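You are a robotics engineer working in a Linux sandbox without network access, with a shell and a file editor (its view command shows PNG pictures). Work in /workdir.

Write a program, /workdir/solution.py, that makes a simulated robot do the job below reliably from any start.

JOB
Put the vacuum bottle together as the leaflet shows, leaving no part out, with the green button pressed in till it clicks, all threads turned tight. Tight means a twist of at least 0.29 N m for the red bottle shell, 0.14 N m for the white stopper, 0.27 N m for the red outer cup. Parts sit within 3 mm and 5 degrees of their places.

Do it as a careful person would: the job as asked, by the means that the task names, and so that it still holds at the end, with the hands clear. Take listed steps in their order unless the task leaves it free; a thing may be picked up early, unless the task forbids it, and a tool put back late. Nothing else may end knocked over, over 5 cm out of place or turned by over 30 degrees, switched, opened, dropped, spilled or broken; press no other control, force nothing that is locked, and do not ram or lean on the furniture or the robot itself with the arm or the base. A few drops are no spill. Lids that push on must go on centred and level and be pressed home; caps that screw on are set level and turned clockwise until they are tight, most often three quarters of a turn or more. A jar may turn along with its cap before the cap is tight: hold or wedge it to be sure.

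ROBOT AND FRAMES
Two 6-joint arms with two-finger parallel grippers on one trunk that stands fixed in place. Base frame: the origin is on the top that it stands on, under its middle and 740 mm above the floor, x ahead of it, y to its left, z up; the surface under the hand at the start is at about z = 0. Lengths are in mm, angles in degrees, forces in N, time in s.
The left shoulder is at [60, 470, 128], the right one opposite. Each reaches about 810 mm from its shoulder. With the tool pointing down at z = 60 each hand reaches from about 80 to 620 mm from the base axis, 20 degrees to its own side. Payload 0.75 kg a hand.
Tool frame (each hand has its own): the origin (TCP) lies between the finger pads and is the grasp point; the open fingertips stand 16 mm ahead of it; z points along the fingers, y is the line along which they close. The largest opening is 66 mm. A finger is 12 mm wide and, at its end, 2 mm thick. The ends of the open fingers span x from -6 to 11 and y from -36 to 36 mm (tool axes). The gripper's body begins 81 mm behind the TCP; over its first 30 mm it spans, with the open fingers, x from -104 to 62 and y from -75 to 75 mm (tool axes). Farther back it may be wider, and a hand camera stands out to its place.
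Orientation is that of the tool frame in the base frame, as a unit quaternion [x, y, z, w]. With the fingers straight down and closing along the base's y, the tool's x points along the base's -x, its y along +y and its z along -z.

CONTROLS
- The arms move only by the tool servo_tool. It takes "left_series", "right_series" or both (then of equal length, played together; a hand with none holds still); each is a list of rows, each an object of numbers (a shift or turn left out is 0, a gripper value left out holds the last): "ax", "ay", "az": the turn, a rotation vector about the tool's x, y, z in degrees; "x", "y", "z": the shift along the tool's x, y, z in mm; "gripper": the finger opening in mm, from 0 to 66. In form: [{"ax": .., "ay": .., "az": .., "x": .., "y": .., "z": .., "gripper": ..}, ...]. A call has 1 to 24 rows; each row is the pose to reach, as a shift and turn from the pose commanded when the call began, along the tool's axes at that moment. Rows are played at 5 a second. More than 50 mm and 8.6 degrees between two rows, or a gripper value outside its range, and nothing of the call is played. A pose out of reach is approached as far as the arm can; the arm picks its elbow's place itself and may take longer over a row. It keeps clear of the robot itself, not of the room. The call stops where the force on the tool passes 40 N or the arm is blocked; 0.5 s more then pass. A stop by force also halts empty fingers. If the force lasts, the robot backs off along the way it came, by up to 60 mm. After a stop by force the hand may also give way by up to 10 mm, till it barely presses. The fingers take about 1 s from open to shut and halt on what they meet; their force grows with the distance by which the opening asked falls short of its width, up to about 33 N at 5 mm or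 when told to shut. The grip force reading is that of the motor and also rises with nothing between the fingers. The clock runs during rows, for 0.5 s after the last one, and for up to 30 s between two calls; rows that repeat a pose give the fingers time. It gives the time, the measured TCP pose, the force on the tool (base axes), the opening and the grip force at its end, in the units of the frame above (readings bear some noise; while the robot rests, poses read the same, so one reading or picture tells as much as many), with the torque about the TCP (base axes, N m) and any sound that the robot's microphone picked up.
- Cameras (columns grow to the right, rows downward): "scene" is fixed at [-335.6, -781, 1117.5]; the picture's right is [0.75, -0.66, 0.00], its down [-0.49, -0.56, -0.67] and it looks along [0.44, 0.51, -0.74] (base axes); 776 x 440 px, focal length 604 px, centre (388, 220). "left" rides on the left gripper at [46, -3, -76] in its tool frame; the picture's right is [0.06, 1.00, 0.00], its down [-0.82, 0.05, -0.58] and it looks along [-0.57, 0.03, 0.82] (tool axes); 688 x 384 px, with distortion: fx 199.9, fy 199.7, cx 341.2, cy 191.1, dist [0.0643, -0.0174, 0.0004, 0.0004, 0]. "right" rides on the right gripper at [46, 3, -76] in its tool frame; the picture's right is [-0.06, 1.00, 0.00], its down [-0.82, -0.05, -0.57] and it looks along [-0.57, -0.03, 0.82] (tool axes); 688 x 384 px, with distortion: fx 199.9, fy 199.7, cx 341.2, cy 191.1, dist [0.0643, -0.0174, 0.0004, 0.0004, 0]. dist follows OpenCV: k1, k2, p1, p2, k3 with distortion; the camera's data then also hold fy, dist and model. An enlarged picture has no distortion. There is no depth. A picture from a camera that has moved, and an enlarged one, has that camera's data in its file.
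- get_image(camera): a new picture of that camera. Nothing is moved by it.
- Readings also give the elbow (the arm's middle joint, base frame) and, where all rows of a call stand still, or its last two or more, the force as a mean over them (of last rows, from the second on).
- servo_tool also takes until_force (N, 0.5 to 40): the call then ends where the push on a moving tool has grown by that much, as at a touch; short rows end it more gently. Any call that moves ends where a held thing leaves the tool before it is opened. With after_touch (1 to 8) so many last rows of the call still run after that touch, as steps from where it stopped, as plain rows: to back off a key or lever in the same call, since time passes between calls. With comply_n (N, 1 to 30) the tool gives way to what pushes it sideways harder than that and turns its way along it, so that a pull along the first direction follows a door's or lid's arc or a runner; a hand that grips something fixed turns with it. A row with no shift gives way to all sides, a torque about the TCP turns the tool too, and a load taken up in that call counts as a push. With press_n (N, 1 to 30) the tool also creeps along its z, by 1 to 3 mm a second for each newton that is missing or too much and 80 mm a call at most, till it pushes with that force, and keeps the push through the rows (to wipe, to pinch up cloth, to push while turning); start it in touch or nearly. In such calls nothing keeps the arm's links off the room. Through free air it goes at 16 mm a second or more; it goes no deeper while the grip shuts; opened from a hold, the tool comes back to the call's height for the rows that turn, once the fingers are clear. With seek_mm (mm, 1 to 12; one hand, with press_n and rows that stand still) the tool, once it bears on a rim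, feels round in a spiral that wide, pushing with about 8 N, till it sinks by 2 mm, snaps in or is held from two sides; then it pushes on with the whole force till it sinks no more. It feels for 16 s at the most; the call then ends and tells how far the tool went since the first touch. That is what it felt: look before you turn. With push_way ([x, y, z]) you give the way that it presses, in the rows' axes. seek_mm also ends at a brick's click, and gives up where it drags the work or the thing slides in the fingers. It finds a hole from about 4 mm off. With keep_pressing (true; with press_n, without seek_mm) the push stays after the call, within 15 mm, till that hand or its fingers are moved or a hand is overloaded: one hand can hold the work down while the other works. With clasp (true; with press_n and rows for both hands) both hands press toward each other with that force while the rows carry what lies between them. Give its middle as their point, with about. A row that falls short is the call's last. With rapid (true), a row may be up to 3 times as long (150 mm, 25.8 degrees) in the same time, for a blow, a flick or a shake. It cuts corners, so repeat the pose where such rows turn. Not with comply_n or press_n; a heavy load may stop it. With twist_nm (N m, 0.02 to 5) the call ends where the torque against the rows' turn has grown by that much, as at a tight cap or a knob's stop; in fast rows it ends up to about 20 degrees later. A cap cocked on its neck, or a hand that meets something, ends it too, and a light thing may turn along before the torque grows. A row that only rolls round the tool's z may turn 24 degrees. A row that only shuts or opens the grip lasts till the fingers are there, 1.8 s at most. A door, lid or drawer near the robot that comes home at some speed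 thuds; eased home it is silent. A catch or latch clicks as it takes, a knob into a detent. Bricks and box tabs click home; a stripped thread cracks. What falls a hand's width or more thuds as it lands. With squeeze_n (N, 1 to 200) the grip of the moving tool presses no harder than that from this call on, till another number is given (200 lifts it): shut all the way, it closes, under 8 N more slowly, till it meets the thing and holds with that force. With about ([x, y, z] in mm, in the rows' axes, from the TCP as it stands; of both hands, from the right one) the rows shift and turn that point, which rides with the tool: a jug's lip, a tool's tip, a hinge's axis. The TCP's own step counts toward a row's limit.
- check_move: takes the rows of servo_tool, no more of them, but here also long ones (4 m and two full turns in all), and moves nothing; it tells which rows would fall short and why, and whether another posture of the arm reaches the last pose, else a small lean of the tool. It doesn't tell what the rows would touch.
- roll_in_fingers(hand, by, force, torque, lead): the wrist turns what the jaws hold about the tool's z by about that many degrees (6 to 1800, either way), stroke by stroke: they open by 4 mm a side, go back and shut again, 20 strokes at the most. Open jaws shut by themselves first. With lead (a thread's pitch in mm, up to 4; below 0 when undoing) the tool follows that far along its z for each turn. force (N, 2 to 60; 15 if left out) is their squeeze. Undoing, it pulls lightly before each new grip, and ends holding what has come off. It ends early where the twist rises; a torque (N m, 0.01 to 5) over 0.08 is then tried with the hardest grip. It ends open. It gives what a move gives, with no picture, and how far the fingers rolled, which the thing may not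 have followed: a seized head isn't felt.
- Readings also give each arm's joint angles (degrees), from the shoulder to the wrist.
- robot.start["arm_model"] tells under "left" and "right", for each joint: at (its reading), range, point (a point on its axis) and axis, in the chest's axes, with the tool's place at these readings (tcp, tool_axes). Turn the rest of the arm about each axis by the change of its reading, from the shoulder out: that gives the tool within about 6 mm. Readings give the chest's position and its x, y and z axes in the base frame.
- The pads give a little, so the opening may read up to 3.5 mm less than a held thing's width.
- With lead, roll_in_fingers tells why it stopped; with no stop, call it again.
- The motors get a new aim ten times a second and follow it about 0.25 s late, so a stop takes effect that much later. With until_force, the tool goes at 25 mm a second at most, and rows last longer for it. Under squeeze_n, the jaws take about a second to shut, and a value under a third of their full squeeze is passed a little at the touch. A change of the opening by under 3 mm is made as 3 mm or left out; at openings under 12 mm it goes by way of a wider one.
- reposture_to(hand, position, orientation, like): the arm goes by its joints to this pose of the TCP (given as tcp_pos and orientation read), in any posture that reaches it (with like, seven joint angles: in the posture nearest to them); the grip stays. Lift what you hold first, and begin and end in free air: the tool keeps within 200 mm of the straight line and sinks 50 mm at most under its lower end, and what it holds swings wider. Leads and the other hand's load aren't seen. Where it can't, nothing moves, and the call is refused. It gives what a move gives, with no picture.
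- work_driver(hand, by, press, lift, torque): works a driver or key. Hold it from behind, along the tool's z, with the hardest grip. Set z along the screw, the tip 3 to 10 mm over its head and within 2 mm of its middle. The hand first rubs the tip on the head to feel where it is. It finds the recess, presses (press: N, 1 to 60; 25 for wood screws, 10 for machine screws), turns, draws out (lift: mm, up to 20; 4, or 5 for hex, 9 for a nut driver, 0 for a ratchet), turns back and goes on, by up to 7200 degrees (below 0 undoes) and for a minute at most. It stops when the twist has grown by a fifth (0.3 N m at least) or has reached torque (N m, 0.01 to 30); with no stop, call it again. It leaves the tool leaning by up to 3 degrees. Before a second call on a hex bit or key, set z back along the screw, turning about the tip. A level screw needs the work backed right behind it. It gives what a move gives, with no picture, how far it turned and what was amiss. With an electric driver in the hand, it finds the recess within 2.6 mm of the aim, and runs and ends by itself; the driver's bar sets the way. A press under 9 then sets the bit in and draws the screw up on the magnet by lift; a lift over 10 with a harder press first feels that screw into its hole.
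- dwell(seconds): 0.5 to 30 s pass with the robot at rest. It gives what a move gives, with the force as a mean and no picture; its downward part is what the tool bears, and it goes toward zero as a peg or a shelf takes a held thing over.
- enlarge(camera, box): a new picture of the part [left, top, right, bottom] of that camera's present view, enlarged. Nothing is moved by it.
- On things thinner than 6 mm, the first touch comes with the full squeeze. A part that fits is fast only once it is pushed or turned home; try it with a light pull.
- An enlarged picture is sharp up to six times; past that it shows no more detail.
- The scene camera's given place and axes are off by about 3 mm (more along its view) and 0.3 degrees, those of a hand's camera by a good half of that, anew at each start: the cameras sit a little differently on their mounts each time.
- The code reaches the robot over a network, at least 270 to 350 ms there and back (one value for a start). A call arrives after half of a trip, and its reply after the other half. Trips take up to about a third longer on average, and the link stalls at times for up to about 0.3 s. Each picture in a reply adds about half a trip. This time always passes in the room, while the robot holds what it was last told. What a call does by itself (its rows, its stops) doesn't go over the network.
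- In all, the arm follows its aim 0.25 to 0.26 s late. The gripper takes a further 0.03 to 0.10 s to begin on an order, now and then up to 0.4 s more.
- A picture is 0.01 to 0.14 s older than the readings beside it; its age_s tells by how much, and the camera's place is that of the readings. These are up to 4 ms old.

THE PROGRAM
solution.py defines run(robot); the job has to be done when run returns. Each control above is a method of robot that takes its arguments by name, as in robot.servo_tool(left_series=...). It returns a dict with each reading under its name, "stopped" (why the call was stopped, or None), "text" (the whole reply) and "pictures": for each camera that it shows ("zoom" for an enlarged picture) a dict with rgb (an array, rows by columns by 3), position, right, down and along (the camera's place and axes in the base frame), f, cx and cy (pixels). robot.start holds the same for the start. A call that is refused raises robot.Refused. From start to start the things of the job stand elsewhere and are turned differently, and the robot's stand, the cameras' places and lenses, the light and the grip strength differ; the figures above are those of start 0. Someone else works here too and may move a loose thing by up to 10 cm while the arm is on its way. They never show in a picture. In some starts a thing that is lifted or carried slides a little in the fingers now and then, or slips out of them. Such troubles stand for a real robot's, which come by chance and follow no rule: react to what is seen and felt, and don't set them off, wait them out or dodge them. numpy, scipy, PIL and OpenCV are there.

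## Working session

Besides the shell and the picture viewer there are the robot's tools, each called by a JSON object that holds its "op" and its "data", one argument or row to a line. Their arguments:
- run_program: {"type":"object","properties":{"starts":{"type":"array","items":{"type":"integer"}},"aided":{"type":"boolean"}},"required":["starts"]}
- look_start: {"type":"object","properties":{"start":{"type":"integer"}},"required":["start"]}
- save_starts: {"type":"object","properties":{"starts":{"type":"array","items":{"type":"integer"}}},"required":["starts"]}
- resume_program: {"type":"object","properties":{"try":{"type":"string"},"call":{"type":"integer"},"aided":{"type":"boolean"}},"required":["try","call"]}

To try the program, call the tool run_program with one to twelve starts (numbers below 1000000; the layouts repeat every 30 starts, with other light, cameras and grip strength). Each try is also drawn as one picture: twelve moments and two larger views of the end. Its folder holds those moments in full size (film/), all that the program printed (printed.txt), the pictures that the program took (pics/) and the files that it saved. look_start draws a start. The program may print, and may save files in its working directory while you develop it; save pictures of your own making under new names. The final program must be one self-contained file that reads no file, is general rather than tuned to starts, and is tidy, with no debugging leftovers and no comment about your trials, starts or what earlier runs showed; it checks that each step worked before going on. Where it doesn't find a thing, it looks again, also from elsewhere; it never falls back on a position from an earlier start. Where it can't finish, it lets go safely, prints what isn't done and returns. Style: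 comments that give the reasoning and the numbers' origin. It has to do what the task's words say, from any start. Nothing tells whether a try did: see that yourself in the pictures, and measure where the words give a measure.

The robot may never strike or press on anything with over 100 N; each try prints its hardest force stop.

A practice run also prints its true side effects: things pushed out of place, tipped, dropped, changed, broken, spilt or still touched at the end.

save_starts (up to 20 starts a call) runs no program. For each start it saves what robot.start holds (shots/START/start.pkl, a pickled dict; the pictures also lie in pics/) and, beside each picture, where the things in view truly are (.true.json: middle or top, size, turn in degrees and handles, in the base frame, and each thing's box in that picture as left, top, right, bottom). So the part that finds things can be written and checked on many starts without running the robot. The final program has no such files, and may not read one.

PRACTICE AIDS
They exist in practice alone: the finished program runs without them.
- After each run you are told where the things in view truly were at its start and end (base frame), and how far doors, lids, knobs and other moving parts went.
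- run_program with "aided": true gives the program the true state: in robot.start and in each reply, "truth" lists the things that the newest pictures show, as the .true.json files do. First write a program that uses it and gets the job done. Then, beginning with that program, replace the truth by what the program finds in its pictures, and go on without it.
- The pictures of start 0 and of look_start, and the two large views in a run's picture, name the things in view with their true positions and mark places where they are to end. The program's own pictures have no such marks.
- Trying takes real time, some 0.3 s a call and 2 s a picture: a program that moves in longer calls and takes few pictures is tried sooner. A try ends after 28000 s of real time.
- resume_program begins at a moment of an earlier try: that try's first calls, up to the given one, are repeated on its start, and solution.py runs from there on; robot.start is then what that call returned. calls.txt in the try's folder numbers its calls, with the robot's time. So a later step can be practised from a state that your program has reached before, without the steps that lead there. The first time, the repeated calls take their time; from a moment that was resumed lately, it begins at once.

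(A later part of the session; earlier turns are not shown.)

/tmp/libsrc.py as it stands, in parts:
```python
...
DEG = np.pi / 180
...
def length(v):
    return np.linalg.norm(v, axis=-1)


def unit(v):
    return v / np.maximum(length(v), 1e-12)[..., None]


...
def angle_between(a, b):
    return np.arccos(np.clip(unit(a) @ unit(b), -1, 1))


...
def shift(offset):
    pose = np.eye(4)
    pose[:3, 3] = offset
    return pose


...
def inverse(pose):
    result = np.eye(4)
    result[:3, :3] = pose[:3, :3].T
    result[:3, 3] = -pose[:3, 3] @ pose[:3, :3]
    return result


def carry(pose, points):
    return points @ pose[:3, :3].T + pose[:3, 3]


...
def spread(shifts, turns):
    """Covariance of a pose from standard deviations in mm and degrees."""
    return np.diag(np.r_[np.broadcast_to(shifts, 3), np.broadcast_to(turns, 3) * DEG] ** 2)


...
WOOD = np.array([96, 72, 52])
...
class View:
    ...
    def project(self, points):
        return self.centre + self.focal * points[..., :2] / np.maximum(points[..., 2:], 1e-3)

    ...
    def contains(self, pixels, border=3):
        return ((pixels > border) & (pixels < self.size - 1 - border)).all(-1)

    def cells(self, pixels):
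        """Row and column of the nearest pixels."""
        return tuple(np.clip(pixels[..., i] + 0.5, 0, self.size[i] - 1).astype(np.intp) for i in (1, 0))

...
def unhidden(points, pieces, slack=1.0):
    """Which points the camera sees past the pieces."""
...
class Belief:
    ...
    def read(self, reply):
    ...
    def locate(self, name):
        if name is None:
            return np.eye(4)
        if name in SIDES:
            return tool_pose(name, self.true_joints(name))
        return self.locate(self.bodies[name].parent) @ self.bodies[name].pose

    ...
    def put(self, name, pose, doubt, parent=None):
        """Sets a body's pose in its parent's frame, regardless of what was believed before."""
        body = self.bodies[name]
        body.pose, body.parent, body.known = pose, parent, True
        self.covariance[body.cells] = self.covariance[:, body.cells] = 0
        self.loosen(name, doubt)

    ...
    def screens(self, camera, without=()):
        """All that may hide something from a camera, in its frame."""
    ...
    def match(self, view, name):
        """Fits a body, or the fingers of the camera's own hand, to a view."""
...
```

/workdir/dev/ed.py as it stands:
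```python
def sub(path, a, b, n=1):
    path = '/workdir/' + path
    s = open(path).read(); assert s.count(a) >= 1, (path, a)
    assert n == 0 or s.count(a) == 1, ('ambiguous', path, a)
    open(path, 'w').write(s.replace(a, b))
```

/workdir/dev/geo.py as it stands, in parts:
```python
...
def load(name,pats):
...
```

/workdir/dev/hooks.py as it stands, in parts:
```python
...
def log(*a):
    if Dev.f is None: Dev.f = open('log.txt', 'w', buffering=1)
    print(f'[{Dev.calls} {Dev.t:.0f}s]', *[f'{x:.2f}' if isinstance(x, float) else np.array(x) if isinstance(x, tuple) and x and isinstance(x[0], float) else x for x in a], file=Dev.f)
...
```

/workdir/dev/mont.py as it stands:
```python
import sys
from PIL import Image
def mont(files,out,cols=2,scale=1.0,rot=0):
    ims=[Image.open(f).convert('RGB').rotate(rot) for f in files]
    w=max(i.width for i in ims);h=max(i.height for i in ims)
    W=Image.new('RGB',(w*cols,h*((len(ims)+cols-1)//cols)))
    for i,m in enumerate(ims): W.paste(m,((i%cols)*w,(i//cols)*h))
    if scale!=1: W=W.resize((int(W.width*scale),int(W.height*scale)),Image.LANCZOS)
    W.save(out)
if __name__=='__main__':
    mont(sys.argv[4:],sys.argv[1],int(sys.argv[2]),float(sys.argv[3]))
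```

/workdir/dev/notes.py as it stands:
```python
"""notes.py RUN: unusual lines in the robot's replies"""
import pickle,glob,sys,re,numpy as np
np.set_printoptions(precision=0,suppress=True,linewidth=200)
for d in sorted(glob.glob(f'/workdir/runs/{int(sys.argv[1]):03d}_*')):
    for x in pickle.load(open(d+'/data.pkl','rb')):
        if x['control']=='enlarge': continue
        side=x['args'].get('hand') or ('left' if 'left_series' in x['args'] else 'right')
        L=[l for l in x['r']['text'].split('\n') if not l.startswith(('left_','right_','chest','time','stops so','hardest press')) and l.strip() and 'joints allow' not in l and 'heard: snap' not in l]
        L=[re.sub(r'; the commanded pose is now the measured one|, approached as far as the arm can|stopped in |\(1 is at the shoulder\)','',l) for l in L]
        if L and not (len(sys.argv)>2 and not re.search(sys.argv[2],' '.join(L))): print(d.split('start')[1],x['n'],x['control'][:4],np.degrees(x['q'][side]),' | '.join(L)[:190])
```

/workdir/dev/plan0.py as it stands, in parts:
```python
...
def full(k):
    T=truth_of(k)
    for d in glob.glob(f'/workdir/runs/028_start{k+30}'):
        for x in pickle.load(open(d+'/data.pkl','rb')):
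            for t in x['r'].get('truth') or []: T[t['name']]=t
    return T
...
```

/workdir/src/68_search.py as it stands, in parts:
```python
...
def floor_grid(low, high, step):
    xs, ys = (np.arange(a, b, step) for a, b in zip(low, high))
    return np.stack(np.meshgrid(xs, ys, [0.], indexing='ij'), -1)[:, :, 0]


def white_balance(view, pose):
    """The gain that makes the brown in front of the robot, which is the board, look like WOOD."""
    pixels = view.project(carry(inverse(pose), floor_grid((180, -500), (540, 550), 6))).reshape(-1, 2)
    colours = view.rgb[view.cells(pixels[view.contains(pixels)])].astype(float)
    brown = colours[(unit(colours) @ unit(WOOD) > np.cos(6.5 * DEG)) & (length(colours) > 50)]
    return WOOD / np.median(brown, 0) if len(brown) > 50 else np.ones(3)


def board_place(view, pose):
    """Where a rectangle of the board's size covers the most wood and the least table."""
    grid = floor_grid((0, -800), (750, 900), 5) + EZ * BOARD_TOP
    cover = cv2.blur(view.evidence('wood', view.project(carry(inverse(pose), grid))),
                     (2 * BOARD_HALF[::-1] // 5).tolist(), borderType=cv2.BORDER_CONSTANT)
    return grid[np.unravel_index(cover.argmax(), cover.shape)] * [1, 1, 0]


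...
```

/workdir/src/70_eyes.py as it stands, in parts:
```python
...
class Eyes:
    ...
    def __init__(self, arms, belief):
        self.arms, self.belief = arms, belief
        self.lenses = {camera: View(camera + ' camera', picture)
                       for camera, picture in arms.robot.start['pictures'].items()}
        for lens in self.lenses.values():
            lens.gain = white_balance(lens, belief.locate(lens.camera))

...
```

```bash
cd /workdir && python3 dev/notes.py 36; cat runs/036_start78/log.txt | cut -c1-200; ls runs/036_start78 runs/036_start78/pics; cat src/40_view.py
```

```text
66 393 serv [-31. -10. 122.   9.  55. -19.] row 7 (left hand): the held thing left the tool
66 413 serv [-24.  -3. 128.   9.  40. -20.] row 7 (left hand): the held thing left the tool
69 61 serv [ 70.  15. 107.   2.  54.  -3.] row 6 (right hand): the held thing left the tool
71 51 serv [-65.   6. 123.  20.  44. -63.] row 6 (left hand): the held thing left the tool
77 46 serv [73. 40. 66. -7. 59. 35.] row 6 (right hand): the held thing left the tool
80 465 serv [-58. -20. 128.  10.  76. -48.] row 5 (left hand): the held thing left the tool
81 191 serv [-29.  46.  49. -30. 107. 153.] row 7 (left hand): the held thing left the tool
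81 479 serv [-48. -10. 135. -16.  68. 138.] row 7 (left hand): the held thing left the tool
[2 2s]   . repos l 0 tcp [371.5 190.3 217.8] lag [-0.03 -1.01 -0.51  0.08  0.13  0.  ] F [0.2, 0.5, -0.4] M [-0.01, -0.07, 0.03] w 65.90 0.10  
[3 5s]   . servo l 12 tcp [269.  468.9 237.9] lag [ 0.55 -0.68  0.08  0.   -0.57  0.61] F [1.1, -0.5, 1.4] M [-0.01, 0.06, 0.07] w 65.90 0.10  
[4 6s]   . repos r 0 tcp [336.3 -98.6 216.8] lag [ 0.   -1.1  -0.56  0.   -0.02  0.  ] F [-0.3, -0.9, -0.7] M [0.02, -0.01, 0.0] w 65.90 0.10  
[5 10s]   . servo r 15 tcp [ 266.5 -469.3  237.2] lag [-0.59  0.05 -0.51  0.05 -0.39 -0.71] F [1.8, 0.8, 0.7] M [-0.01, 0.05, -0.01] w 65.90 0.00  
[6 10s] END cpu 0.38
runs/036_start78:
calls.txt
data.pkl
film
film.png
log.txt
pics
printed.txt
solution.py

runs/036_start78/pics:
000_left.json
000_left.png
000_right.json
000_right.png
000_scene.json
000_scene.png
001_zoom.json
001_zoom.png
007_zoom.json
007_zoom.png
# ---------------------------------------------------------------------------------------------
# Pictures, and the fit of a shape's edges to them. All of it is in the camera's frame.

# Colours as they were measured in pictures that show the board's wood as WOOD: the direction in RGB,
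# how many degrees it may be off, and the range of lengths from shade to light.
WOOD = np.array([96, 72, 52])
COLOURS = {
    'wood': ((73, 55, 40), 2.0, 40, 190), 'table': ((49, 66, 57), 2.0, 50, 240),
    'red': ((95, 25, 19), 5.5, 30, 200), 'orange': ((88, 43, 20), 4.5, 45, 240),
    'yellow': ((79, 59, 19), 4.5, 55, 280), 'green': ((42, 77, 48), 4.0, 40, 200),
    'white': ((60, 58, 55), 2.5, 85, 450), 'cream': ((64, 59, 49), 2.2, 85, 420),
    'metal': ((60, 58, 55), 4.0, 0, 250), 'dark': ((60, 57, 56), 3.5, 0, 100),
    'mirror': ((59, 60, 54), 12, 0, 450),
}


class View:
    DIRECTIONS = 8

    def __init__(self, camera, picture, gain=1):
        self.camera, self.gain = camera, gain
        self.rgb = picture['rgb']
        self.focal = picture['f']
        self.centre = np.array([picture['cx'], picture['cy']]) - 0.5
        self.size = np.array(self.rgb.shape[1::-1])
        # In logarithms an edge is as strong in shade as in light; the 20 damps the grain of dark parts.
        self.log = np.log(cv2.GaussianBlur(self.rgb.astype(np.float32), (0, 0), 0.8) + 20)
        self.edge_maps, self.tints = None, {}

    def project(self, points):
        return self.centre + self.focal * points[..., :2] / np.maximum(points[..., 2:], 1e-3)

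    def rays(self, pixels):
        return unit(np.c_[(pixels - self.centre) / self.focal, np.ones(len(pixels))])

    def contains(self, pixels, border=3):
        return ((pixels > border) & (pixels < self.size - 1 - border)).all(-1)

    def cells(self, pixels):
        """Row and column of the nearest pixels."""
        return tuple(np.clip(pixels[..., i] + 0.5, 0, self.size[i] - 1).astype(np.intp) for i in (1, 0))

    def evidence(self, colour, pixels):
        """Near 1 where pixels have a colour, near -1 where they show wood or table instead, else near 0."""
        if colour not in self.tints:
            shown = (np.exp(self.log[::2, ::2]) - 19.5) * self.gain
            light = length(shown)
            weights = []
            for direction, tolerance, darkest, lightest in map(COLOURS.get, dict.fromkeys((colour, 'wood', 'table'))):
                angle = np.arccos(np.clip(shown @ unit(np.array(direction)) / light, -1, 1))
                width = np.hypot(tolerance * DEG, 1.5 / light)  # the grain is about 1.5 levels
                beyond = np.log(np.clip(light, darkest, lightest) / light) / 0.15
                weights.append(np.exp(-0.5 * (angle / width) ** 2 - 0.5 * beyond ** 2) * 3 * DEG / width)
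            self.tints[colour] = (weights[0] - sum(weights[1:])) / (sum(weights) + 0.03)
            if colour == 'mirror':  # it shows the wood too, but in streaks that the board does not have
                grey, window = self.log[::2, ::2].mean(2), (int(np.clip(self.focal / 250, 5, 15)) | 1,) * 2
                streaks = np.sqrt(abs(cv2.blur(grey * grey, window) - cv2.blur(grey, window) ** 2))
                self.tints[colour] = np.maximum(self.tints[colour], np.clip(streaks / 0.04 - 1.3, -1, 1))
        rows, columns = self.cells(pixels)
        return self.tints[colour][rows // 2, columns // 2] * self.contains(pixels, 0)

    def edge_likeness(self, pixels, normals, tolerance):
        """Near 1 where an edge runs close by in the right direction, near 0 in clutter or blank."""
        if self.edge_maps is None:
            smooth = cv2.GaussianBlur(self.log, (0, 0), 0.9)
            dx, dy = (cv2.Sobel(smooth, cv2.CV_32F, *order) * 250 for order in ((1, 0), (0, 1)))
            grain = np.median(np.hypot(dx, dy).max(2))
            level = max(50, 3.5 * grain)
            found = cv2.Canny(dx.astype(np.int16), dy.astype(np.int16), 0.6 * level, level, L2gradient=True) > 0
            doubled = np.arctan2(2 * (dx * dy).sum(2), (dx * dx - dy * dy).sum(2))
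            self.edge_maps = np.array([
                cv2.distanceTransform(np.uint8(~(found & (np.cos(doubled - angle) > np.cos(36 * DEG)))), cv2.DIST_L2, 3)
                for angle in np.arange(self.DIRECTIONS) * 2 * np.pi / self.DIRECTIONS]).clip(0, 999)
        way = np.round(np.arctan2(normals[:, 1], normals[:, 0]) * self.DIRECTIONS / np.pi).astype(int)
        rows, columns = self.cells(pixels)
        along, across = (np.exp(-0.5 * (self.edge_maps[(way + k) % self.DIRECTIONS, rows, columns] / tolerance) ** 2)
                         for k in (0, self.DIRECTIONS // 2))
        return (along - 0.4 * across) * self.contains(pixels)

    def crossings(self, pixels, normals, span):
        """Offsets and weights of the five strongest edges that cross each normal within the span."""
        steps = np.arange(-span - 2, span + 3)[:, None]
        colours = 0
        for sideways in (-1.5, 0, 1.5):
            at = np.float32((pixels + sideways * normals[:, ::-1] * [1, -1])[:, None] + steps * normals[:, None])
            colours += cv2.remap(self.log, at[..., 0], at[..., 1], cv2.INTER_LINEAR, borderMode=cv2.BORDER_REPLICATE)
        slope = length(colours[:, 2:] - colours[:, :-2]) / 6
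        before, here, after = slope[:, :-2], slope[:, 1:-1], slope[:, 2:]
        peaks = np.where((here > before) & (here >= after), here, 0)
        best = np.argsort(-peaks, 1)[:, :5]
        before, after, peaks = (np.take_along_axis(a, best, 1) for a in (before, after, peaks))
        offsets = best - span + np.clip(0.5 * (before - after) / np.minimum(before - 2 * peaks + after, -1e-9), -.5, .5)
        return offsets, peaks ** 2 / (peaks ** 2 + 0.04 ** 2)  # a step of 4 % a pixel counts half


def unhidden(points, pieces, slack=1.0):
    """Which points the camera sees past the pieces."""
    ways = length(points)
    seen = np.ones(len(points), bool)
    for shape, pose in pieces:
        seen &= shape.pierce(inverse(pose)[:3, 3], points / ways[:, None] @ pose[:3, :3]) > ways - slack
    return seen


def silhouette(view, shape, pose):
    """Points on the near side of a shape, evenly spread over its image, and the area of each."""
    pixels = view.project(carry(pose, shape.skin))
    low, high = (np.clip(corner, -0.2 * view.size, 1.2 * view.size) for corner in (pixels.min(0), pixels.max(0)))
    shares = (np.mgrid[:18, :18].reshape(2, -1).T + 0.5) / 18
    rays = view.rays(low + shares * (high - low))
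    ways = shape.pierce(inverse(pose)[:3, 3], rays @ pose[:3, :3])
    return (rays * ways[:, None].clip(0, 1e6))[ways < np.inf], np.prod(high - low) / len(shares)


class Edges:
    """The edges that a view would show of some pieces, at about every fourth pixel."""

    def __init__(self, view, pieces, screens):
        found = []
        for shape, pose in pieces:
            step = 4 * length(carry(pose, shape.middle)) / view.focal
            points, directions = shape.edges(inverse(pose)[:3, 3], np.clip(step, shape.reach / 40, shape.reach / 6))
            found.append(np.c_[carry(pose, points), directions @ pose[:3, :3].T])
        found = np.concatenate(found)
        found = found[unhidden(found[:, :3], pieces, 0.6)]
        whole = len(found)
        found = found[(found[:, 2] > 10) & view.contains(view.project(found[:, :3]))]
        found = found[unhidden(found[:, :3], screens)]
        self.share = len(found) / max(whole, 1)
        self.view, self.pieces, self.points = view, pieces, found[:, :3]
        self.pixels = view.project(self.points)
        self.normals = unit(view.project(self.points + 0.05 * found[:, 3:]) - self.pixels)[:, ::-1] * [1, -1]

    def __len__(self):
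        return len(self.points)

    def flow(self, pivot):
        """How each point's pixel moves with a twist about the pivot."""
        depth = self.points[:, 2:, None]
        along = np.dstack([np.tile(np.eye(2), (len(self), 1, 1)), -self.points[:, :2, None] / depth])
        along *= self.view.focal / depth
        return np.dstack([along, np.cross((self.points - pivot)[:, None], along)])

    def beside(self, pixels):
        return unhidden(1e4 * self.view.rays(pixels), self.pieces)

    def on_outline(self):
        """Which points border on the background, where an edge can be counted on."""
        return self.beside(self.pixels + 1.5 * self.normals) != self.beside(self.pixels - 1.5 * self.normals)

    def surround(self, gap):
        """Pixels of the background at some gap from the edges."""
        pixels = np.r_[self.pixels + gap * self.normals, self.pixels - gap * self.normals]
        return pixels[self.beside(pixels)]


class Match:
    """The pose near a guess at which a body's edges lie best on those of a view.

    pieces(pose) gives the body's pieces; doubt is the guess's covariance about the body's pivot.
    """

    FEWEST = 14

    def __init__(self, view, pieces, pivot, guess, doubt, screens):
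        self.pose, self.quality, self.share, self.merit = guess, 0, 0, -np.inf
        edges = Edges(view, pieces(guess), screens)
        if len(edges) < self.FEWEST:
            return
        self.share = edges.share
        twist = self.search(edges, carry(guess, pivot), doubt)
        for span, widths in ((7, (2.5, 2, 1.5)), (5, (1.5, 1.2, 1)), (3, (1, 0.8, 0.8))):
            self.pose = twisted(guess, twist, pivot)
            edges = Edges(view, pieces(self.pose), screens)
            if len(edges) < self.FEWEST:
                return
            offsets, strengths = view.crossings(edges.pixels, edges.normals, span)
            rows = np.einsum('ni,nij->nj', edges.normals, edges.flow(carry(self.pose, pivot)))
            step = np.zeros(6)
            for width in widths:  # each point is drawn to its edges by their nearness, ever more choosily
                pulls = strengths * np.exp(-0.5 * ((offsets - (rows @ step)[:, None]) / width) ** 2)
                total = pulls.sum(1)
                weights = total / (total + 0.3) / width ** 2
                information = rows.T * weights @ rows
                gradient = rows.T @ (weights * (pulls * offsets).sum(1) / (total + 1e-12))
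                step = np.linalg.solve(np.eye(6) + doubt @ information, doubt @ gradient - twist)
            twist = twist + step
        self.pose = twisted(self.pose, step, pivot)
        self.edges, self.share, self.support = edges, edges.share, pulls.max(1)
        outline = edges.on_outline()
        self.quality = (self.support @ (0.15 + outline)) / (0.15 + outline).sum()
        self.merit = (self.support - 0.2 - 0.2 * outline).sum()  # tells poses of one shape apart
        # Neighbouring points err alike, so all of them count as 12 that are good to half a pixel
        # and to the 0.2 mm of the outlines.
        error = np.hypot(0.5, 0.2 * view.focal / np.median(length(edges.points)))
        trust = min(12, len(edges) / 4) / len(edges) * (width / error) ** 2
        self.information, self.gradient = trust * information, trust * (gradient - information @ step)

    @staticmethod
    def search(edges, pivot, doubt):
        """Tries random twists within the doubt, in ever narrower rounds about the best."""
        values, vectors = np.linalg.eigh(doubt)
        root = vectors * np.sqrt(np.maximum(values, 0))
        some = slice(None, None, len(edges) // 120 + 1)
        flow = edges.flow(pivot)[some] @ root
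        squares, ways = np.linalg.eigh(np.einsum('nij,nik->jk', flow, flow) / len(flow))
        root, flow, sways = root @ ways, flow @ ways, np.sqrt(np.maximum(squares, 1e-9))
        best, scope = np.zeros(6), sways.max()
        random = np.random.default_rng(0)
        while scope > 0.9:
            tries = best + random.normal(size=(900, 6)) * np.minimum(1.5 * scope / sways, 1.2) * (sways > scope / 8)
            tries[0] = best
            pixels = edges.pixels[some] + (flow @ tries.T).transpose(2, 0, 1)
            scores = edges.view.edge_likeness(pixels, edges.normals[some], max(1.2, scope / 3)).mean(1)
            best, scope = tries[np.argmax(scores - 0.004 * (tries ** 2).sum(1))], scope / 2.5
        return root @ best
```

```bash
cd /workdir && python3 dev/mont.py /tmp/m.png 2 1 runs/036_start78/pics/001_zoom.png runs/036_start78/pics/007_zoom.png; cat dev/lib.py | head -60
```

```text
import sys,glob,pickle,json,os
os.environ['OPENBLAS_NUM_THREADS']='1'
from PIL import Image
src='\n\n'.join(open(f).read() for f in sorted(glob.glob('/workdir/src/*.py')))+'\n'+open('/workdir/dev/hooks.py').read()
open('/tmp/libsrc.py','w').write(src);exec(compile(src,'/tmp/libsrc.py','exec'))
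Dev.f=sys.stdout;Dev.snap=False
def rundir(k):
    k=str(k);n,_,s=k.partition('_');return sorted(glob.glob(f'/workdir/runs/{int(n):03d}_start{s or "*"}'))[0]
def load_pic(d,n,kind='zoom'):
    calls=[x['n'] for x in pickle.load(open(d+'/data.pkl','rb')) if x['control']=='enlarge'];fs=sorted(glob.glob(d+'/pics/*_zoom.png'),key=lambda f:int(os.path.basename(f).split('_')[0]))
    f=fs[len(fs)-len(calls)+calls.index(n)];j=json.load(open(f[:-3]+'json'));j['rgb']=np.array(Image.open(f).convert('RGB'));return j
_B=None
def snapshot(k,n):
    global _B
    d=rundir(k);s=pickle.load(open(f'{d}/s{n:03d}.pkl','rb'))
    b=Belief(pickle.load(open('/workdir/shots/0/start.pkl','rb')) if _B is None else _B)
    if _B is None: _B=pickle.load(open('/workdir/shots/0/start.pkl','rb'))
    restore(b,s['state']);Dev.fresh=s['truth'];Dev.truth.update(s['truth'])
    return b,View(s['camera'],load_pic(d,n))
def crop(view,pieces,size=760,dots=True,gamma=.7):
    e=Edges(view,pieces,[]);lo,hi=e.pixels.min(0)-12,e.pixels.max(0)+12;c=(lo+hi)/2;s=size/(hi-lo).max();W=int(min(size,(hi-lo)[0]*s+20))
    M=np.array([[s,0,W/2-s*c[0]],[0,s,size/2-s*c[1]]])
    im=cv2.warpAffine((255*(view.rgb/255.)**gamma).astype(np.uint8),M,(W,size),flags=cv2.INTER_CUBIC)
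    if dots:
        for u in (e.pixels-c)*s+[W/2,size/2]: cv2.circle(im,tuple((u*16).astype(int)),14,(0,255,255),-1,cv2.LINE_AA,4)
    return im
def row(ims,out='/tmp/a.png'): cv2.imwrite(out,np.hstack(ims)[...,::-1])
```

View /tmp/m.png

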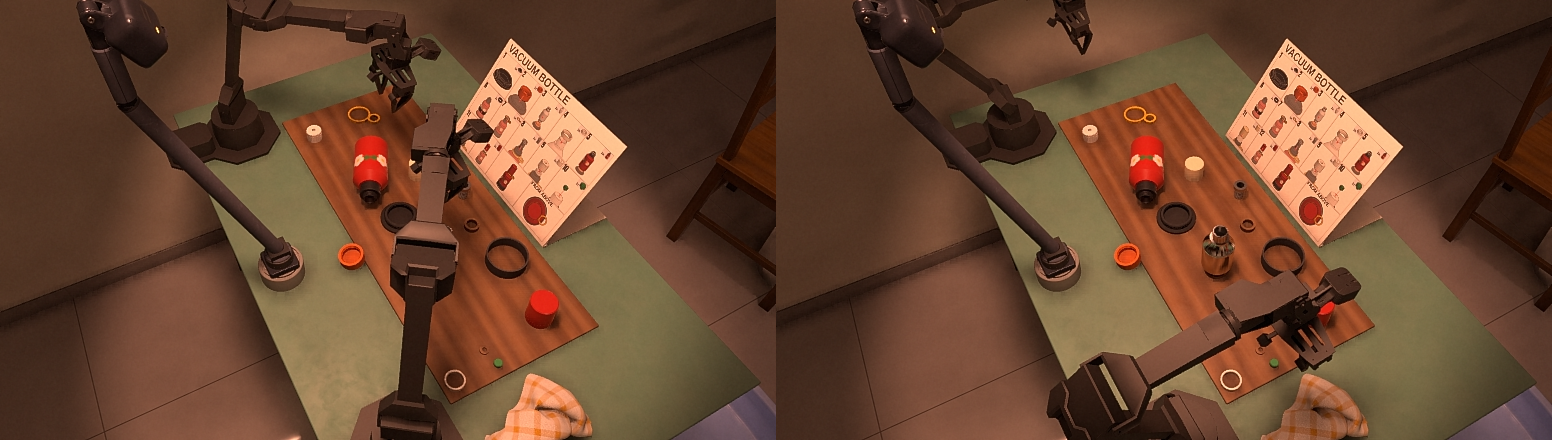

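{"op": "save_starts", "data": {
  "starts": [1000,1001,1002,1003,1004,1005,1006,1007,1008,1009,1010,1011,1012,1013,1014,1015,1016,1017,1018,1019]
}}

```text
shots/1000: start.pkl, pics/000_scene.true.json, pics/000_right.true.json, pics/000_left.true.json
shots/1001: start.pkl, pics/000_scene.true.json, pics/000_right.true.json, pics/000_left.true.json
shots/1002: start.pkl, pics/000_scene.true.json, pics/000_right.true.json, pics/000_left.true.json
shots/1003: start.pkl, pics/000_scene.true.json, pics/000_right.true.json, pics/000_left.true.json
shots/1004: start.pkl, pics/000_scene.true.json, pics/000_right.true.json, pics/000_left.true.json
shots/1005: start.pkl, pics/000_scene.true.json, pics/000_right.true.json, pics/000_left.true.json
shots/1006: start.pkl, pics/000_scene.true.json, pics/000_right.true.json, pics/000_left.true.json
shots/1007: start.pkl, pics/000_scene.true.json, pics/000_right.true.json, pics/000_left.true.json
shots/1008: start.pkl, pics/000_scene.true.json, pics/000_right.true.json, pics/000_left.true.json
shots/1009: start.pkl, pics/000_scene.true.json, pics/000_right.true.json, pics/000_left.true.json
shots/1010: start.pkl, pics/000_scene.true.json, pics/000_right.true.json, pics/000_left.true.json
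shots/1011: start.pkl, pics/000_scene.true.json, pics/000_right.true.json, pics/000_left.true.json
shots/1012: start.pkl, pics/000_scene.true.json, pics/000_right.true.json, pics/000_left.true.json
shots/1013: start.pkl, pics/000_scene.true.json, pics/000_right.true.json, pics/000_left.true.json
shots/1014: start.pkl, pics/000_scene.true.json, pics/000_right.true.json, pics/000_left.true.json
shots/1015: start.pkl, pics/000_scene.true.json, pics/000_right.true.json, pics/000_left.true.json
shots/1016: start.pkl, pics/000_scene.true.json, pics/000_right.true.json, pics/000_left.true.json
shots/1017: start.pkl, pics/000_scene.true.json, pics/000_right.true.json, pics/000_left.true.json
shots/1018: start.pkl, pics/000_scene.true.json, pics/000_right.true.json, pics/000_left.true.json
shots/1019: start.pkl, pics/000_scene.true.json, pics/000_right.true.json, pics/000_left.true.json
```

{"op": "save_starts", "data": {
  "starts": [1020,1021,1022,1023,1024,1025,1026,1027,1028,1029,1030,1031,1032,1033,1034,1035,1036,1037,1038,1039]
}}

```text
shots/1020: start.pkl, pics/000_scene.true.json, pics/000_right.true.json, pics/000_left.true.json
shots/1021: start.pkl, pics/000_scene.true.json, pics/000_right.true.json, pics/000_left.true.json
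shots/1022: start.pkl, pics/000_scene.true.json, pics/000_right.true.json, pics/000_left.true.json
shots/1023: start.pkl, pics/000_scene.true.json, pics/000_right.true.json, pics/000_left.true.json
shots/1024: start.pkl, pics/000_scene.true.json, pics/000_right.true.json, pics/000_left.true.json
shots/1025: start.pkl, pics/000_scene.true.json, pics/000_right.true.json, pics/000_left.true.json
shots/1026: start.pkl, pics/000_scene.true.json, pics/000_right.true.json, pics/000_left.true.json
shots/1027: start.pkl, pics/000_scene.true.json, pics/000_right.true.json, pics/000_left.true.json
shots/1028: start.pkl, pics/000_scene.true.json, pics/000_right.true.json, pics/000_left.true.json
shots/1029: start.pkl, pics/000_scene.true.json, pics/000_right.true.json, pics/000_left.true.json
shots/1030: start.pkl, pics/000_scene.true.json, pics/000_right.true.json, pics/000_left.true.json
shots/1031: start.pkl, pics/000_scene.true.json, pics/000_right.true.json, pics/000_left.true.json
shots/1032: start.pkl, pics/000_scene.true.json, pics/000_right.true.json, pics/000_left.true.json
shots/1033: start.pkl, pics/000_scene.true.json, pics/000_right.true.json, pics/000_left.true.json
shots/1034: start.pkl, pics/000_scene.true.json, pics/000_right.true.json, pics/000_left.true.json
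shots/1035: start.pkl, pics/000_scene.true.json, pics/000_right.true.json, pics/000_left.true.json
shots/1036: start.pkl, pics/000_scene.true.json, pics/000_right.true.json, pics/000_left.true.json
shots/1037: start.pkl, pics/000_scene.true.json, pics/000_right.true.json, pics/000_left.true.json
shots/1038: start.pkl, pics/000_scene.true.json, pics/000_right.true.json, pics/000_left.true.json
shots/1039: start.pkl, pics/000_scene.true.json, pics/000_right.true.json, pics/000_left.true.json
```

{"op": "save_starts", "data": {
  "starts": [1040,1041,1042,1043,1044,1045,1046,1047,1048,1049,1050,1051,1052,1053,1054,1055,1056,1057,1058,1059]
}}

```text
shots/1040: start.pkl, pics/000_scene.true.json, pics/000_right.true.json, pics/000_left.true.json
shots/1041: start.pkl, pics/000_scene.true.json, pics/000_right.true.json, pics/000_left.true.json
shots/1042: start.pkl, pics/000_scene.true.json, pics/000_right.true.json, pics/000_left.true.json
shots/1043: start.pkl, pics/000_scene.true.json, pics/000_right.true.json, pics/000_left.true.json
shots/1044: start.pkl, pics/000_scene.true.json, pics/000_right.true.json, pics/000_left.true.json
shots/1045: start.pkl, pics/000_scene.true.json, pics/000_right.true.json, pics/000_left.true.json
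shots/1046: start.pkl, pics/000_scene.true.json, pics/000_right.true.json, pics/000_left.true.json
shots/1047: start.pkl, pics/000_scene.true.json, pics/000_right.true.json, pics/000_left.true.json
shots/1048: start.pkl, pics/000_scene.true.json, pics/000_right.true.json, pics/000_left.true.json
shots/1049: start.pkl, pics/000_scene.true.json, pics/000_right.true.json, pics/000_left.true.json
shots/1050: start.pkl, pics/000_scene.true.json, pics/000_right.true.json, pics/000_left.true.json
shots/1051: start.pkl, pics/000_scene.true.json, pics/000_right.true.json, pics/000_left.true.json
shots/1052: start.pkl, pics/000_scene.true.json, pics/000_right.true.json, pics/000_left.true.json
shots/1053: start.pkl, pics/000_scene.true.json, pics/000_right.true.json, pics/000_left.true.json
shots/1054: start.pkl, pics/000_scene.true.json, pics/000_right.true.json, pics/000_left.true.json
shots/1055: start.pkl, pics/000_scene.true.json, pics/000_right.true.json, pics/000_left.true.json
shots/1056: start.pkl, pics/000_scene.true.json, pics/000_right.true.json, pics/000_left.true.json
shots/1057: start.pkl, pics/000_scene.true.json, pics/000_right.true.json, pics/000_left.true.json
shots/1058: start.pkl, pics/000_scene.true.json, pics/000_right.true.json, pics/000_left.true.json
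shots/1059: start.pkl, pics/000_scene.true.json, pics/000_right.true.json, pics/000_left.true.json
```

{"op": "save_starts", "data": {
  "starts": [1060,1061,1062,1063,1064,1065,1066,1067,1068,1069,1070,1071,1072,1073,1074,1075,1076,1077,1078,1079]
}}

```text
shots/1060: start.pkl, pics/000_scene.true.json, pics/000_right.true.json, pics/000_left.true.json
shots/1061: start.pkl, pics/000_scene.true.json, pics/000_right.true.json, pics/000_left.true.json
shots/1062: start.pkl, pics/000_scene.true.json, pics/000_right.true.json, pics/000_left.true.json
shots/1063: start.pkl, pics/000_scene.true.json, pics/000_right.true.json, pics/000_left.true.json
shots/1064: start.pkl, pics/000_scene.true.json, pics/000_right.true.json, pics/000_left.true.json
shots/1065: start.pkl, pics/000_scene.true.json, pics/000_right.true.json, pics/000_left.true.json
shots/1066: start.pkl, pics/000_scene.true.json, pics/000_right.true.json, pics/000_left.true.json
shots/1067: start.pkl, pics/000_scene.true.json, pics/000_right.true.json, pics/000_left.true.json
shots/1068: start.pkl, pics/000_scene.true.json, pics/000_right.true.json, pics/000_left.true.json
shots/1069: start.pkl, pics/000_scene.true.json, pics/000_right.true.json, pics/000_left.true.json
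shots/1070: start.pkl, pics/000_scene.true.json, pics/000_right.true.json, pics/000_left.true.json
shots/1071: start.pkl, pics/000_scene.true.json, pics/000_right.true.json, pics/000_left.true.json
shots/1072: start.pkl, pics/000_scene.true.json, pics/000_right.true.json, pics/000_left.true.json
shots/1073: start.pkl, pics/000_scene.true.json, pics/000_right.true.json, pics/000_left.true.json
shots/1074: start.pkl, pics/000_scene.true.json, pics/000_right.true.json, pics/000_left.true.json
shots/1075: start.pkl, pics/000_scene.true.json, pics/000_right.true.json, pics/000_left.true.json
shots/1076: start.pkl, pics/000_scene.true.json, pics/000_right.true.json, pics/000_left.true.json
shots/1077: start.pkl, pics/000_scene.true.json, pics/000_right.true.json, pics/000_left.true.json
shots/1078: start.pkl, pics/000_scene.true.json, pics/000_right.true.json, pics/000_left.true.json
shots/1079: start.pkl, pics/000_scene.true.json, pics/000_right.true.json, pics/000_left.true.json
```

{"op": "save_starts", "data": {
  "starts": [1080,1081,1082,1083,1084,1085,1086,1087,1088,1089,1090,1091,1092,1093,1094,1095,1096,1097,1098,78]
}}

```text
shots/1080: start.pkl, pics/000_scene.true.json, pics/000_right.true.json, pics/000_left.true.json
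shots/1081: start.pkl, pics/000_scene.true.json, pics/000_right.true.json, pics/000_left.true.json
shots/1082: start.pkl, pics/000_scene.true.json, pics/000_right.true.json, pics/000_left.true.json
shots/1083: start.pkl, pics/000_scene.true.json, pics/000_right.true.json, pics/000_left.true.json
shots/1084: start.pkl, pics/000_scene.true.json, pics/000_right.true.json, pics/000_left.true.json
shots/1085: start.pkl, pics/000_scene.true.json, pics/000_right.true.json, pics/000_left.true.json
shots/1086: start.pkl, pics/000_scene.true.json, pics/000_right.true.json, pics/000_left.true.json
shots/1087: start.pkl, pics/000_scene.true.json, pics/000_right.true.json, pics/000_left.true.json
shots/1088: start.pkl, pics/000_scene.true.json, pics/000_right.true.json, pics/000_left.true.json
shots/1089: start.pkl, pics/000_scene.true.json, pics/000_right.true.json, pics/000_left.true.json
shots/1090: start.pkl, pics/000_scene.true.json, pics/000_right.true.json, pics/000_left.true.json
shots/1091: start.pkl, pics/000_scene.true.json, pics/000_right.true.json, pics/000_left.true.json
shots/1092: start.pkl, pics/000_scene.true.json, pics/000_right.true.json, pics/000_left.true.json
shots/1093: start.pkl, pics/000_scene.true.json, pics/000_right.true.json, pics/000_left.true.json
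shots/1094: start.pkl, pics/000_scene.true.json, pics/000_right.true.json, pics/000_left.true.json
shots/1095: start.pkl, pics/000_scene.true.json, pics/000_right.true.json, pics/000_left.true.json
shots/1096: start.pkl, pics/000_scene.true.json, pics/000_right.true.json, pics/000_left.true.json
shots/1097: start.pkl, pics/000_scene.true.json, pics/000_right.true.json, pics/000_left.true.json
shots/1098: start.pkl, pics/000_scene.true.json, pics/000_right.true.json, pics/000_left.true.json
shots/78: start.pkl, pics/000_scene.true.json, pics/000_right.true.json, pics/000_left.true.json
```

```bash
cd /workdir && cat > dev/wb1.py <<'EOF'
exec(open('/workdir/dev/lib.py').read())
rows=[]
for d in sorted(glob.glob('/workdir/shots/*'),key=lambda d:int(d.split('/')[-1])):
    s=pickle.load(open(d+'/start.pkl','rb')); b=Belief(s); n=int(d.split('/')[-1])
    y0={**dict.fromkeys((1,3,6,13,15,16,18,24,29),10),**dict.fromkeys((4,7,11,12,20,27,28),60),5:110}.get(n%30,-40)
    for cam,p in s['pictures'].items():
        v=View(cam+' camera',p); pose=b.locate(v.camera)
        def sample(low,high):
            P=carry(inverse(pose),floor_grid(low,high,6).reshape(-1,3)); ok=v.contains(v.project(P))&unhidden(P,b.screens(v.camera))&(P[:,2]>0)
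            c=v.rgb[v.cells(v.project(P[ok]))].astype(float); return c
        c=sample((200,y0-420),(520,y0+420)); t=sample((60,y0-350),(160,y0+350))
        w=np.median(c,0); old=WOOD/white_balance(v,pose)
        rows.append((n,cam,w,np.median(t,0) if len(t)>30 else np.full(3,np.nan),angle_between(unit(w),unit(WOOD))/DEG,angle_between(unit(w),unit(old))/DEG,len(c),(v.rgb>=254).any(2).mean()))
pickle.dump(rows,open('/tmp/wb.pkl','wb'))
for cam in ('scene','left','right'):
    R=[r for r in rows if r[1]==cam]
    print(cam,'cast pct',np.percentile([r[4] for r in R],[50,75,90,97,100]),'len',np.percentile([length(r[2]) for r in R],[0,3,10,50,90,97,100]))
    for r in sorted(R,key=lambda r:-r[4])[:8]: print('  ',r[0],r[2],r[3],r[3]*WOOD/r[2],'cast %.1f old err %.1f n %d clip %.3f'%r[4:])
    print('   old err>1.5:',[(r[0],round(r[5],1)) for r in R if r[5]>1.5])
    print('   darkest',[(r[0],int(length(r[2]))) for r in sorted(R,key=lambda r:length(r[2]))[:6]],'lightest',[(r[0],int(length(r[2]))) for r in sorted(R,key=lambda r:-length(r[2]))[:6]])
EOF
python3 dev/wb1.py
```

```text
scene cast pct [ 1.31  2.21  2.8   4.51 16.12] len [ 89.7  107.18 116.7  131.05 150.96 162.59 175.14]
   78 [139.  64.  33.] [140. 121.  80.] [ 96.69 136.12 126.06] cast 16.1 old err 15.1 n 5174 clip 0.032
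   1069 [101.  90.  75.] [106. 160. 162.] [100.75 128.   112.32] cast 7.1 old err 1.1 n 5252 clip 0.018
   2 [98. 84. 66.] [102. 151. 139.] [ 99.92 129.43 109.52] cast 5.0 old err 0.5 n 5600 clip 0.010
   1035 [72. 60. 48.] [ 74. 113. 108.] [ 98.67 135.6  117.  ] cast 4.5 old err 0.6 n 5158 clip 0.000
   1054 [111.  92.  74.] [115. 165. 163.] [ 99.46 129.13 114.54] cast 4.5 old err 0.2 n 5228 clip 0.028
   1055 [93. 76. 61.] [ 94. 140. 136.] [ 97.03 132.63 115.93] cast 4.1 old err 0.5 n 4710 clip 0.001
   1028 [89. 61. 41.] [ 92. 120. 102.] [ 99.24 141.64 129.37] cast 3.5 old err 1.0 n 6868 clip 0.000
   1000 [82. 65. 52.] [ 79. 114. 107.] [ 92.49 126.28 107.  ] cast 3.3 old err 0.4 n 4687 clip 0.000
   old err>1.5: [(15, np.float64(1.5)), (78, np.float64(15.1)), (1066, np.float64(1.6))]
   darkest [(1063, 89), (15, 95), (1035, 105), (1001, 107), (10, 107), (1065, 108)] lightest [(1076, 175), (1074, 174), (1029, 174), (5, 166), (1054, 162), (26, 158)]
left cast pct [1.71 2.41 3.13 4.03 5.13] len [ 85.09 102.52 112.05 134.43 154.82 165.62 173.01]
   13 [98. 83. 67.] [nan nan nan] [nan nan nan] cast 5.1 old err 0.5 n 5263 clip 0.011
   1054 [103.  84.  70.] [nan nan nan] [nan nan nan] cast 4.8 old err 0.8 n 3999 clip 0.001
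   1000 [62. 51. 42.] [nan nan nan] [nan nan nan] cast 4.8 old err 1.2 n 4286 clip 0.000
   19 [95. 79. 64.] [nan nan nan] [nan nan nan] cast 4.7 old err 0.5 n 4176 clip 0.000
   1069 [95. 76. 62.] [nan nan nan] [nan nan nan] cast 3.9 old err 0.6 n 4185 clip 0.000
   1049 [103.  82.  67.] [nan nan nan] [nan nan nan] cast 3.8 old err 0.8 n 5769 clip 0.000
   1045 [85. 67. 55.] [nan nan nan] [nan nan nan] cast 3.7 old err 0.8 n 4950 clip 0.000
   1044 [89. 70. 57.] [nan nan nan] [nan nan nan] cast 3.5 old err 1.3 n 4777 clip 0.000
   old err>1.5: [(0, np.float64(1.6)), (8, np.float64(2.1)), (12, np.float64(1.8)), (14, np.float64(1.6)), (17, np.float64(2.0)), (21, np.float64(1.6)), (22, np.float64(2.4)), (26, np.float64(2.3)), (1002, np.float64(1.9)), (1012, np.float64(1.6)), (1014, np.float64(1.7)), (1016, np.float64(2.7)), (1019, np.float64(1.9)), (1020, np.float64(1.9)), (1023, np.float64(1.7)), (1028, np.float64(1.6)), (1033, np.float64(2.2)), (1036, np.float64(2.2)), (1037, np.float64(1.5)), (1046, np.float64(2.4)), (1050, np.float64(1.8)), (1058, np.float64(2.6)), (1065, np.float64(1.8)), (1072, np.float64(1.8)), (1074, np.float64(2.0)), (1076, np.float64(3.1)), (1079, np.float64(2.1)), (1080, np.float64(2.2)), (1091, np.float64(2.1)), (1092, np.float64(1.6)), (1094, np.float64(1.7)), (1096, np.float64(2.8))]
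   darkest [(1038, 85), (1000, 90), (1086, 95), (1031, 98), (1063, 103), (1018, 103)] lightest [(1022, 173), (1043, 168), (1048, 167), (1029, 166), (1027, 165), (1081, 163)]
right cast pct [1.41 2.61 3.4  4.69 6.21] len [ 90.76 101.64 108.06 124.17 151.79 172.89 189.11]
   1044 [79. 67. 57.] [nan nan nan] [nan nan nan] cast 6.2 old err 1.4 n 4964 clip 0.000
   1040 [83. 73. 57.] [nan nan nan] [nan nan nan] cast 5.6 old err 1.0 n 4503 clip 0.000
   1000 [79. 64. 55.] [nan nan nan] [nan nan nan] cast 5.3 old err 1.1 n 5173 clip 0.000
   13 [81. 67. 55.] [nan nan nan] [nan nan nan] cast 4.9 old err 0.8 n 4495 clip 0.000
   1054 [95. 78. 64.] [nan nan nan] [nan nan nan] cast 4.7 old err 0.8 n 4442 clip 0.000
   10 [86. 71. 56.] [nan nan nan] [nan nan nan] cast 4.0 old err 0.6 n 5558 clip 0.000
   1049 [95. 77. 62.] [nan nan nan] [nan nan nan] cast 4.0 old err 0.2 n 1557 clip 0.000
   1043 [95. 75. 62.] [nan nan nan] [nan nan nan] cast 3.9 old err 0.8 n 4070 clip 0.001
   old err>1.5: [(21, np.float64(1.5)), (1010, np.float64(1.9)), (1012, np.float64(2.1)), (1020, np.float64(1.8))]
   darkest [(1020, 90), (7, 98), (1031, 98), (1033, 100), (1065, 101), (1093, 102)] lightest [(1025, 189), (29, 181), (1022, 179), (1082, 179), (1029, 171), (20, 163)]
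```

```bash
cd /workdir && cat > /tmp/e2.py <<'EOF'
import sys; sys.path.insert(0,'dev')
from ed import sub
sub('src/68_search.py','''def white_balance(view, pose):
    """The gain that makes the brown in front of the robot, which is the board, look like WOOD."""
    pixels = view.project(carry(inverse(pose), floor_grid((180, -500), (540, 550), 6))).reshape(-1, 2)
    colours = view.rgb[view.cells(pixels[view.contains(pixels)])].astype(float)
    brown = colours[(unit(colours) @ unit(WOOD) > np.cos(6.5 * DEG)) & (length(colours) > 50)]
    return WOOD / np.median(brown, 0) if len(brown) > 50 else np.ones(3)
''','''def white_balance(belief, view):
    """The gain that makes the commonest colour in front of the robot, which is the board's, look like WOOD."""
    points = carry(inverse(belief.locate(view.camera)), floor_grid((190, -420), (530, 480), 12).reshape(-1, 3))
    points = points[view.contains(view.project(points)) & unhidden(points, belief.screens(view.camera))]
    if len(points) < 50:
        return np.ones(3)
    colours = np.exp(view.log[view.cells(view.project(points))]) - 19.5
    alike = unit(colours) @ unit(colours).T > np.cos(3.5 * DEG)
    return WOOD / np.median(colours[alike[alike.sum(1).argmax()]], 0)
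''')
sub('src/70_eyes.py','white_balance(lens, belief.locate(lens.camera))','white_balance(belief, lens)')
EOF
python3 /tmp/e2.py && grep -l white_balance dev/*.py; cat > dev/wb2.py <<'EOF'
exec(open('/workdir/dev/lib.py').read())
rows=pickle.load(open('/tmp/wb.pkl','rb')); ref={(r[0],r[1]):r for r in rows}; out=[]
for d in sorted(glob.glob('/workdir/shots/*'),key=lambda d:int(d.split('/')[-1])):
    s=pickle.load(open(d+'/start.pkl','rb')); b=Belief(s); n=int(d.split('/')[-1])
    y0={**dict.fromkeys((1,3,6,13,15,16,18,24,29),10),**dict.fromkeys((4,7,11,12,20,27,28),60),5:110}.get(n%30,-40)
    for cam,p in s['pictures'].items():
        v=View(cam+' camera',p); v.gain=white_balance(b,v); w=ref[n,cam][2]
        g=v.rgb.astype(np.float32).mean(2); noise=np.median(abs(g-cv2.medianBlur(g,3)))+abs(g-cv2.medianBlur(g,3)).clip(0,4).mean()
        e=np.hypot(cv2.Sobel(g,cv2.CV_32F,1,0),cv2.Sobel(g,cv2.CV_32F,0,1)); g2=cv2.GaussianBlur(g,(0,0),2); e2=np.hypot(cv2.Sobel(g2,cv2.CV_32F,1,0),cv2.Sobel(g2,cv2.CV_32F,0,1))
        out.append((n,cam,angle_between(unit(w),unit(WOOD/v.gain))/DEG,length(WOOD/v.gain)/length(w),noise,np.percentile(e,99)/np.percentile(e2,99)))
        if cam=='scene':
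            b.put('board', shift(board_place(v, b.locate(v.camera))), spread((8, 8, 0.3), (0.05, 0.05, 1))); m=b.match(v,'board')
            pos=(b.locate(v.camera)@m.pose)[:2,3]-(363,y0)
            if m.quality<.7 or abs(pos).max()>12: print(n,'board',round(m.quality,2),round(m.share,2),pos)
for cam in ('scene','left','right'):
    R=np.array([(r[0],)+r[2:] for r in out if r[1]==cam])
    for i,t in enumerate(('err','len','noise','sharp'),1):
        o=np.argsort(R[:,i]); print(cam,t,np.percentile(R[:,i],[0,3,50,97,100]),'low',R[o[:4],0].astype(int),'high',R[o[::-1][:4],0].astype(int))
EOF
python3 dev/wb2.py
```

```text
dev/det0.py
dev/det1.py
dev/wb1.py
5 board 0.63 0.74 [0.61 4.35]
13 board 0.65 0.74 [-7.59 -1.42]
1003 board 0.69 0.85 [ 11.32 -13.79]
1024 board 0.66 0.55 [-3.99  2.19]
1027 board 0.69 0.75 [-9.22 -5.15]
1051 board 0.68 0.84 [1.94 5.79]
1071 board 0.7 0.65 [-7.43  5.86]
1076 board 0.74 0.75 [-12.25  -8.62]
1086 board 0.76 0.66 [ -0.31 -13.04]
1088 board 0.65 0.78 [-9.46 -9.3 ]
scene err [0.03 0.08 0.59 1.3  1.7 ] low [1009 1050   10    4] high [1066   15 1074 1092]
scene len [1.   1.01 1.03 1.06 1.11] low [1013 1000 1059   14] high [1092 1062 1001   24]
scene noise [0.82 0.93 1.6  2.46 2.88] low [  12    9 1011   16] high [1004 1058 1074 1061]
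scene sharp [2.2  2.29 2.71 3.07 3.22] low [1044 1013   16 1088] high [  23   28 1010 1058]
left err [0.04 0.16 1.15 2.72 3.46] low [1017 1063   19 1029] high [1076 1058 1016    8]
left len [1.   1.01 1.03 1.06 1.09] low [1071   78 1039   18] high [1086    9 1046 1058]
left noise [0.7  0.74 0.98 2.25 2.33] low [1085 1090 1020    5] high [1004 1039 1086 1068]
left sharp [1.5  1.69 2.   2.38 2.46] low [  12 1041 1050 1013] high [  13 1046 1092 1089]
right err [0.03 0.12 0.72 1.51 2.23] low [1025 1049 1077 1059] high [1012 1020 1010 1050]
right len [1.02 1.02 1.05 1.08 1.11] low [  10    4 1073 1000] high [   6 1015 1031   24]
right noise [0.67 0.75 1.07 2.29 2.32] low [1055 1039   29 1052] high [ 2 20 21 22]
right sharp [1.54 1.65 2.01 2.43 2.54] low [1052 1025 1056 1051] high [1038 1012   15 1065]
```

```bash
cd /workdir && dev/S 36_81 | awk '/STEP stopper 1/{f=1} f' | head -70 | cut -c1-200
```

```text
[464 850s] STEP stopper 1 
[467 850s] PLAN stopper 1.74 left
[478 871s] GRIP stopper 38.80 30.50
[479 873s] . servo l 7 tcp [171.8 271.1 69.2] lag [-0.04 -0.72 -1.03 -0.02 0.39 -0.67] F [-0.6, -0.5, -2.6] M [-0.06, 0.01, -0.04] w 29.40 0.10 stopped in row 7 (left
[479 873s] SETBACK stopper the hand was stopped
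[481 874s] HOLD stopper False 29.40 [ 0.96 -0.93]
[486 888s] STEP stopper 2 
[487 888s] ON STACK? stopper 0
[488 888s] FOUND stopper scene camera 1.20 53.86
[491 888s] PLAN stopper inf None
[491 888s] STOPOVER 3.38 ['0.8904992187045037' 'left']
[494 908s] FOUND stopper left camera 1.05 132.99
[494 908s] SETBACK stopper it lies otherwise than was thought
[496 917s] STEP stopper 3 
[499 917s] PLAN stopper 1.67 left
[502 924s] FOUND stopper left camera 0.95 189.68
[502 924s] SETBACK stopper it lies otherwise than was thought
[504 932s] STEP stopper 4 
[507 932s] PLAN stopper inf None
[507 932s] STOPOVER 3.38 ['0.890574357461025' 'left']
[510 950s] FOUND stopper left camera 1.05 131.76
[510 950s] SETBACK stopper it lies otherwise than was thought
[512 958s] STEP stopper 5 
[515 958s] PLAN stopper 1.67 left
[517 965s] ORIENT left False [0.72 0.72 0.72 0.72 0.72]
[518 965s] FOUND stopper left camera 0.96 188.48
[518 965s] SETBACK stopper it lies otherwise than was thought
[520 973s] STEP stopper 6 
[523 973s] PLAN stopper inf None
[523 973s] STOPOVER 7.22 ['0.8891958048077971' 'left']
[526 994s] FOUND stopper left camera 1.06 130.74
[526 994s] SETBACK stopper it lies otherwise than was thought
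[528 1003s] STEP stopper 7 
[531 1003s] PLAN stopper 5.56 left
[534 1011s] FOUND stopper left camera 0.92 194.10
[534 1011s] SETBACK stopper it lies otherwise than was thought
[536 1019s] STEP stopper 8 
[539 1019s] PLAN stopper inf None
[539 1019s] STOPOVER 3.36 ['0.8908533396368411' 'left']
[542 1036s] FOUND stopper left camera 1.06 130.81
[542 1036s] SETBACK stopper it lies otherwise than was thought
[544 1044s] END cpu 140.02
```

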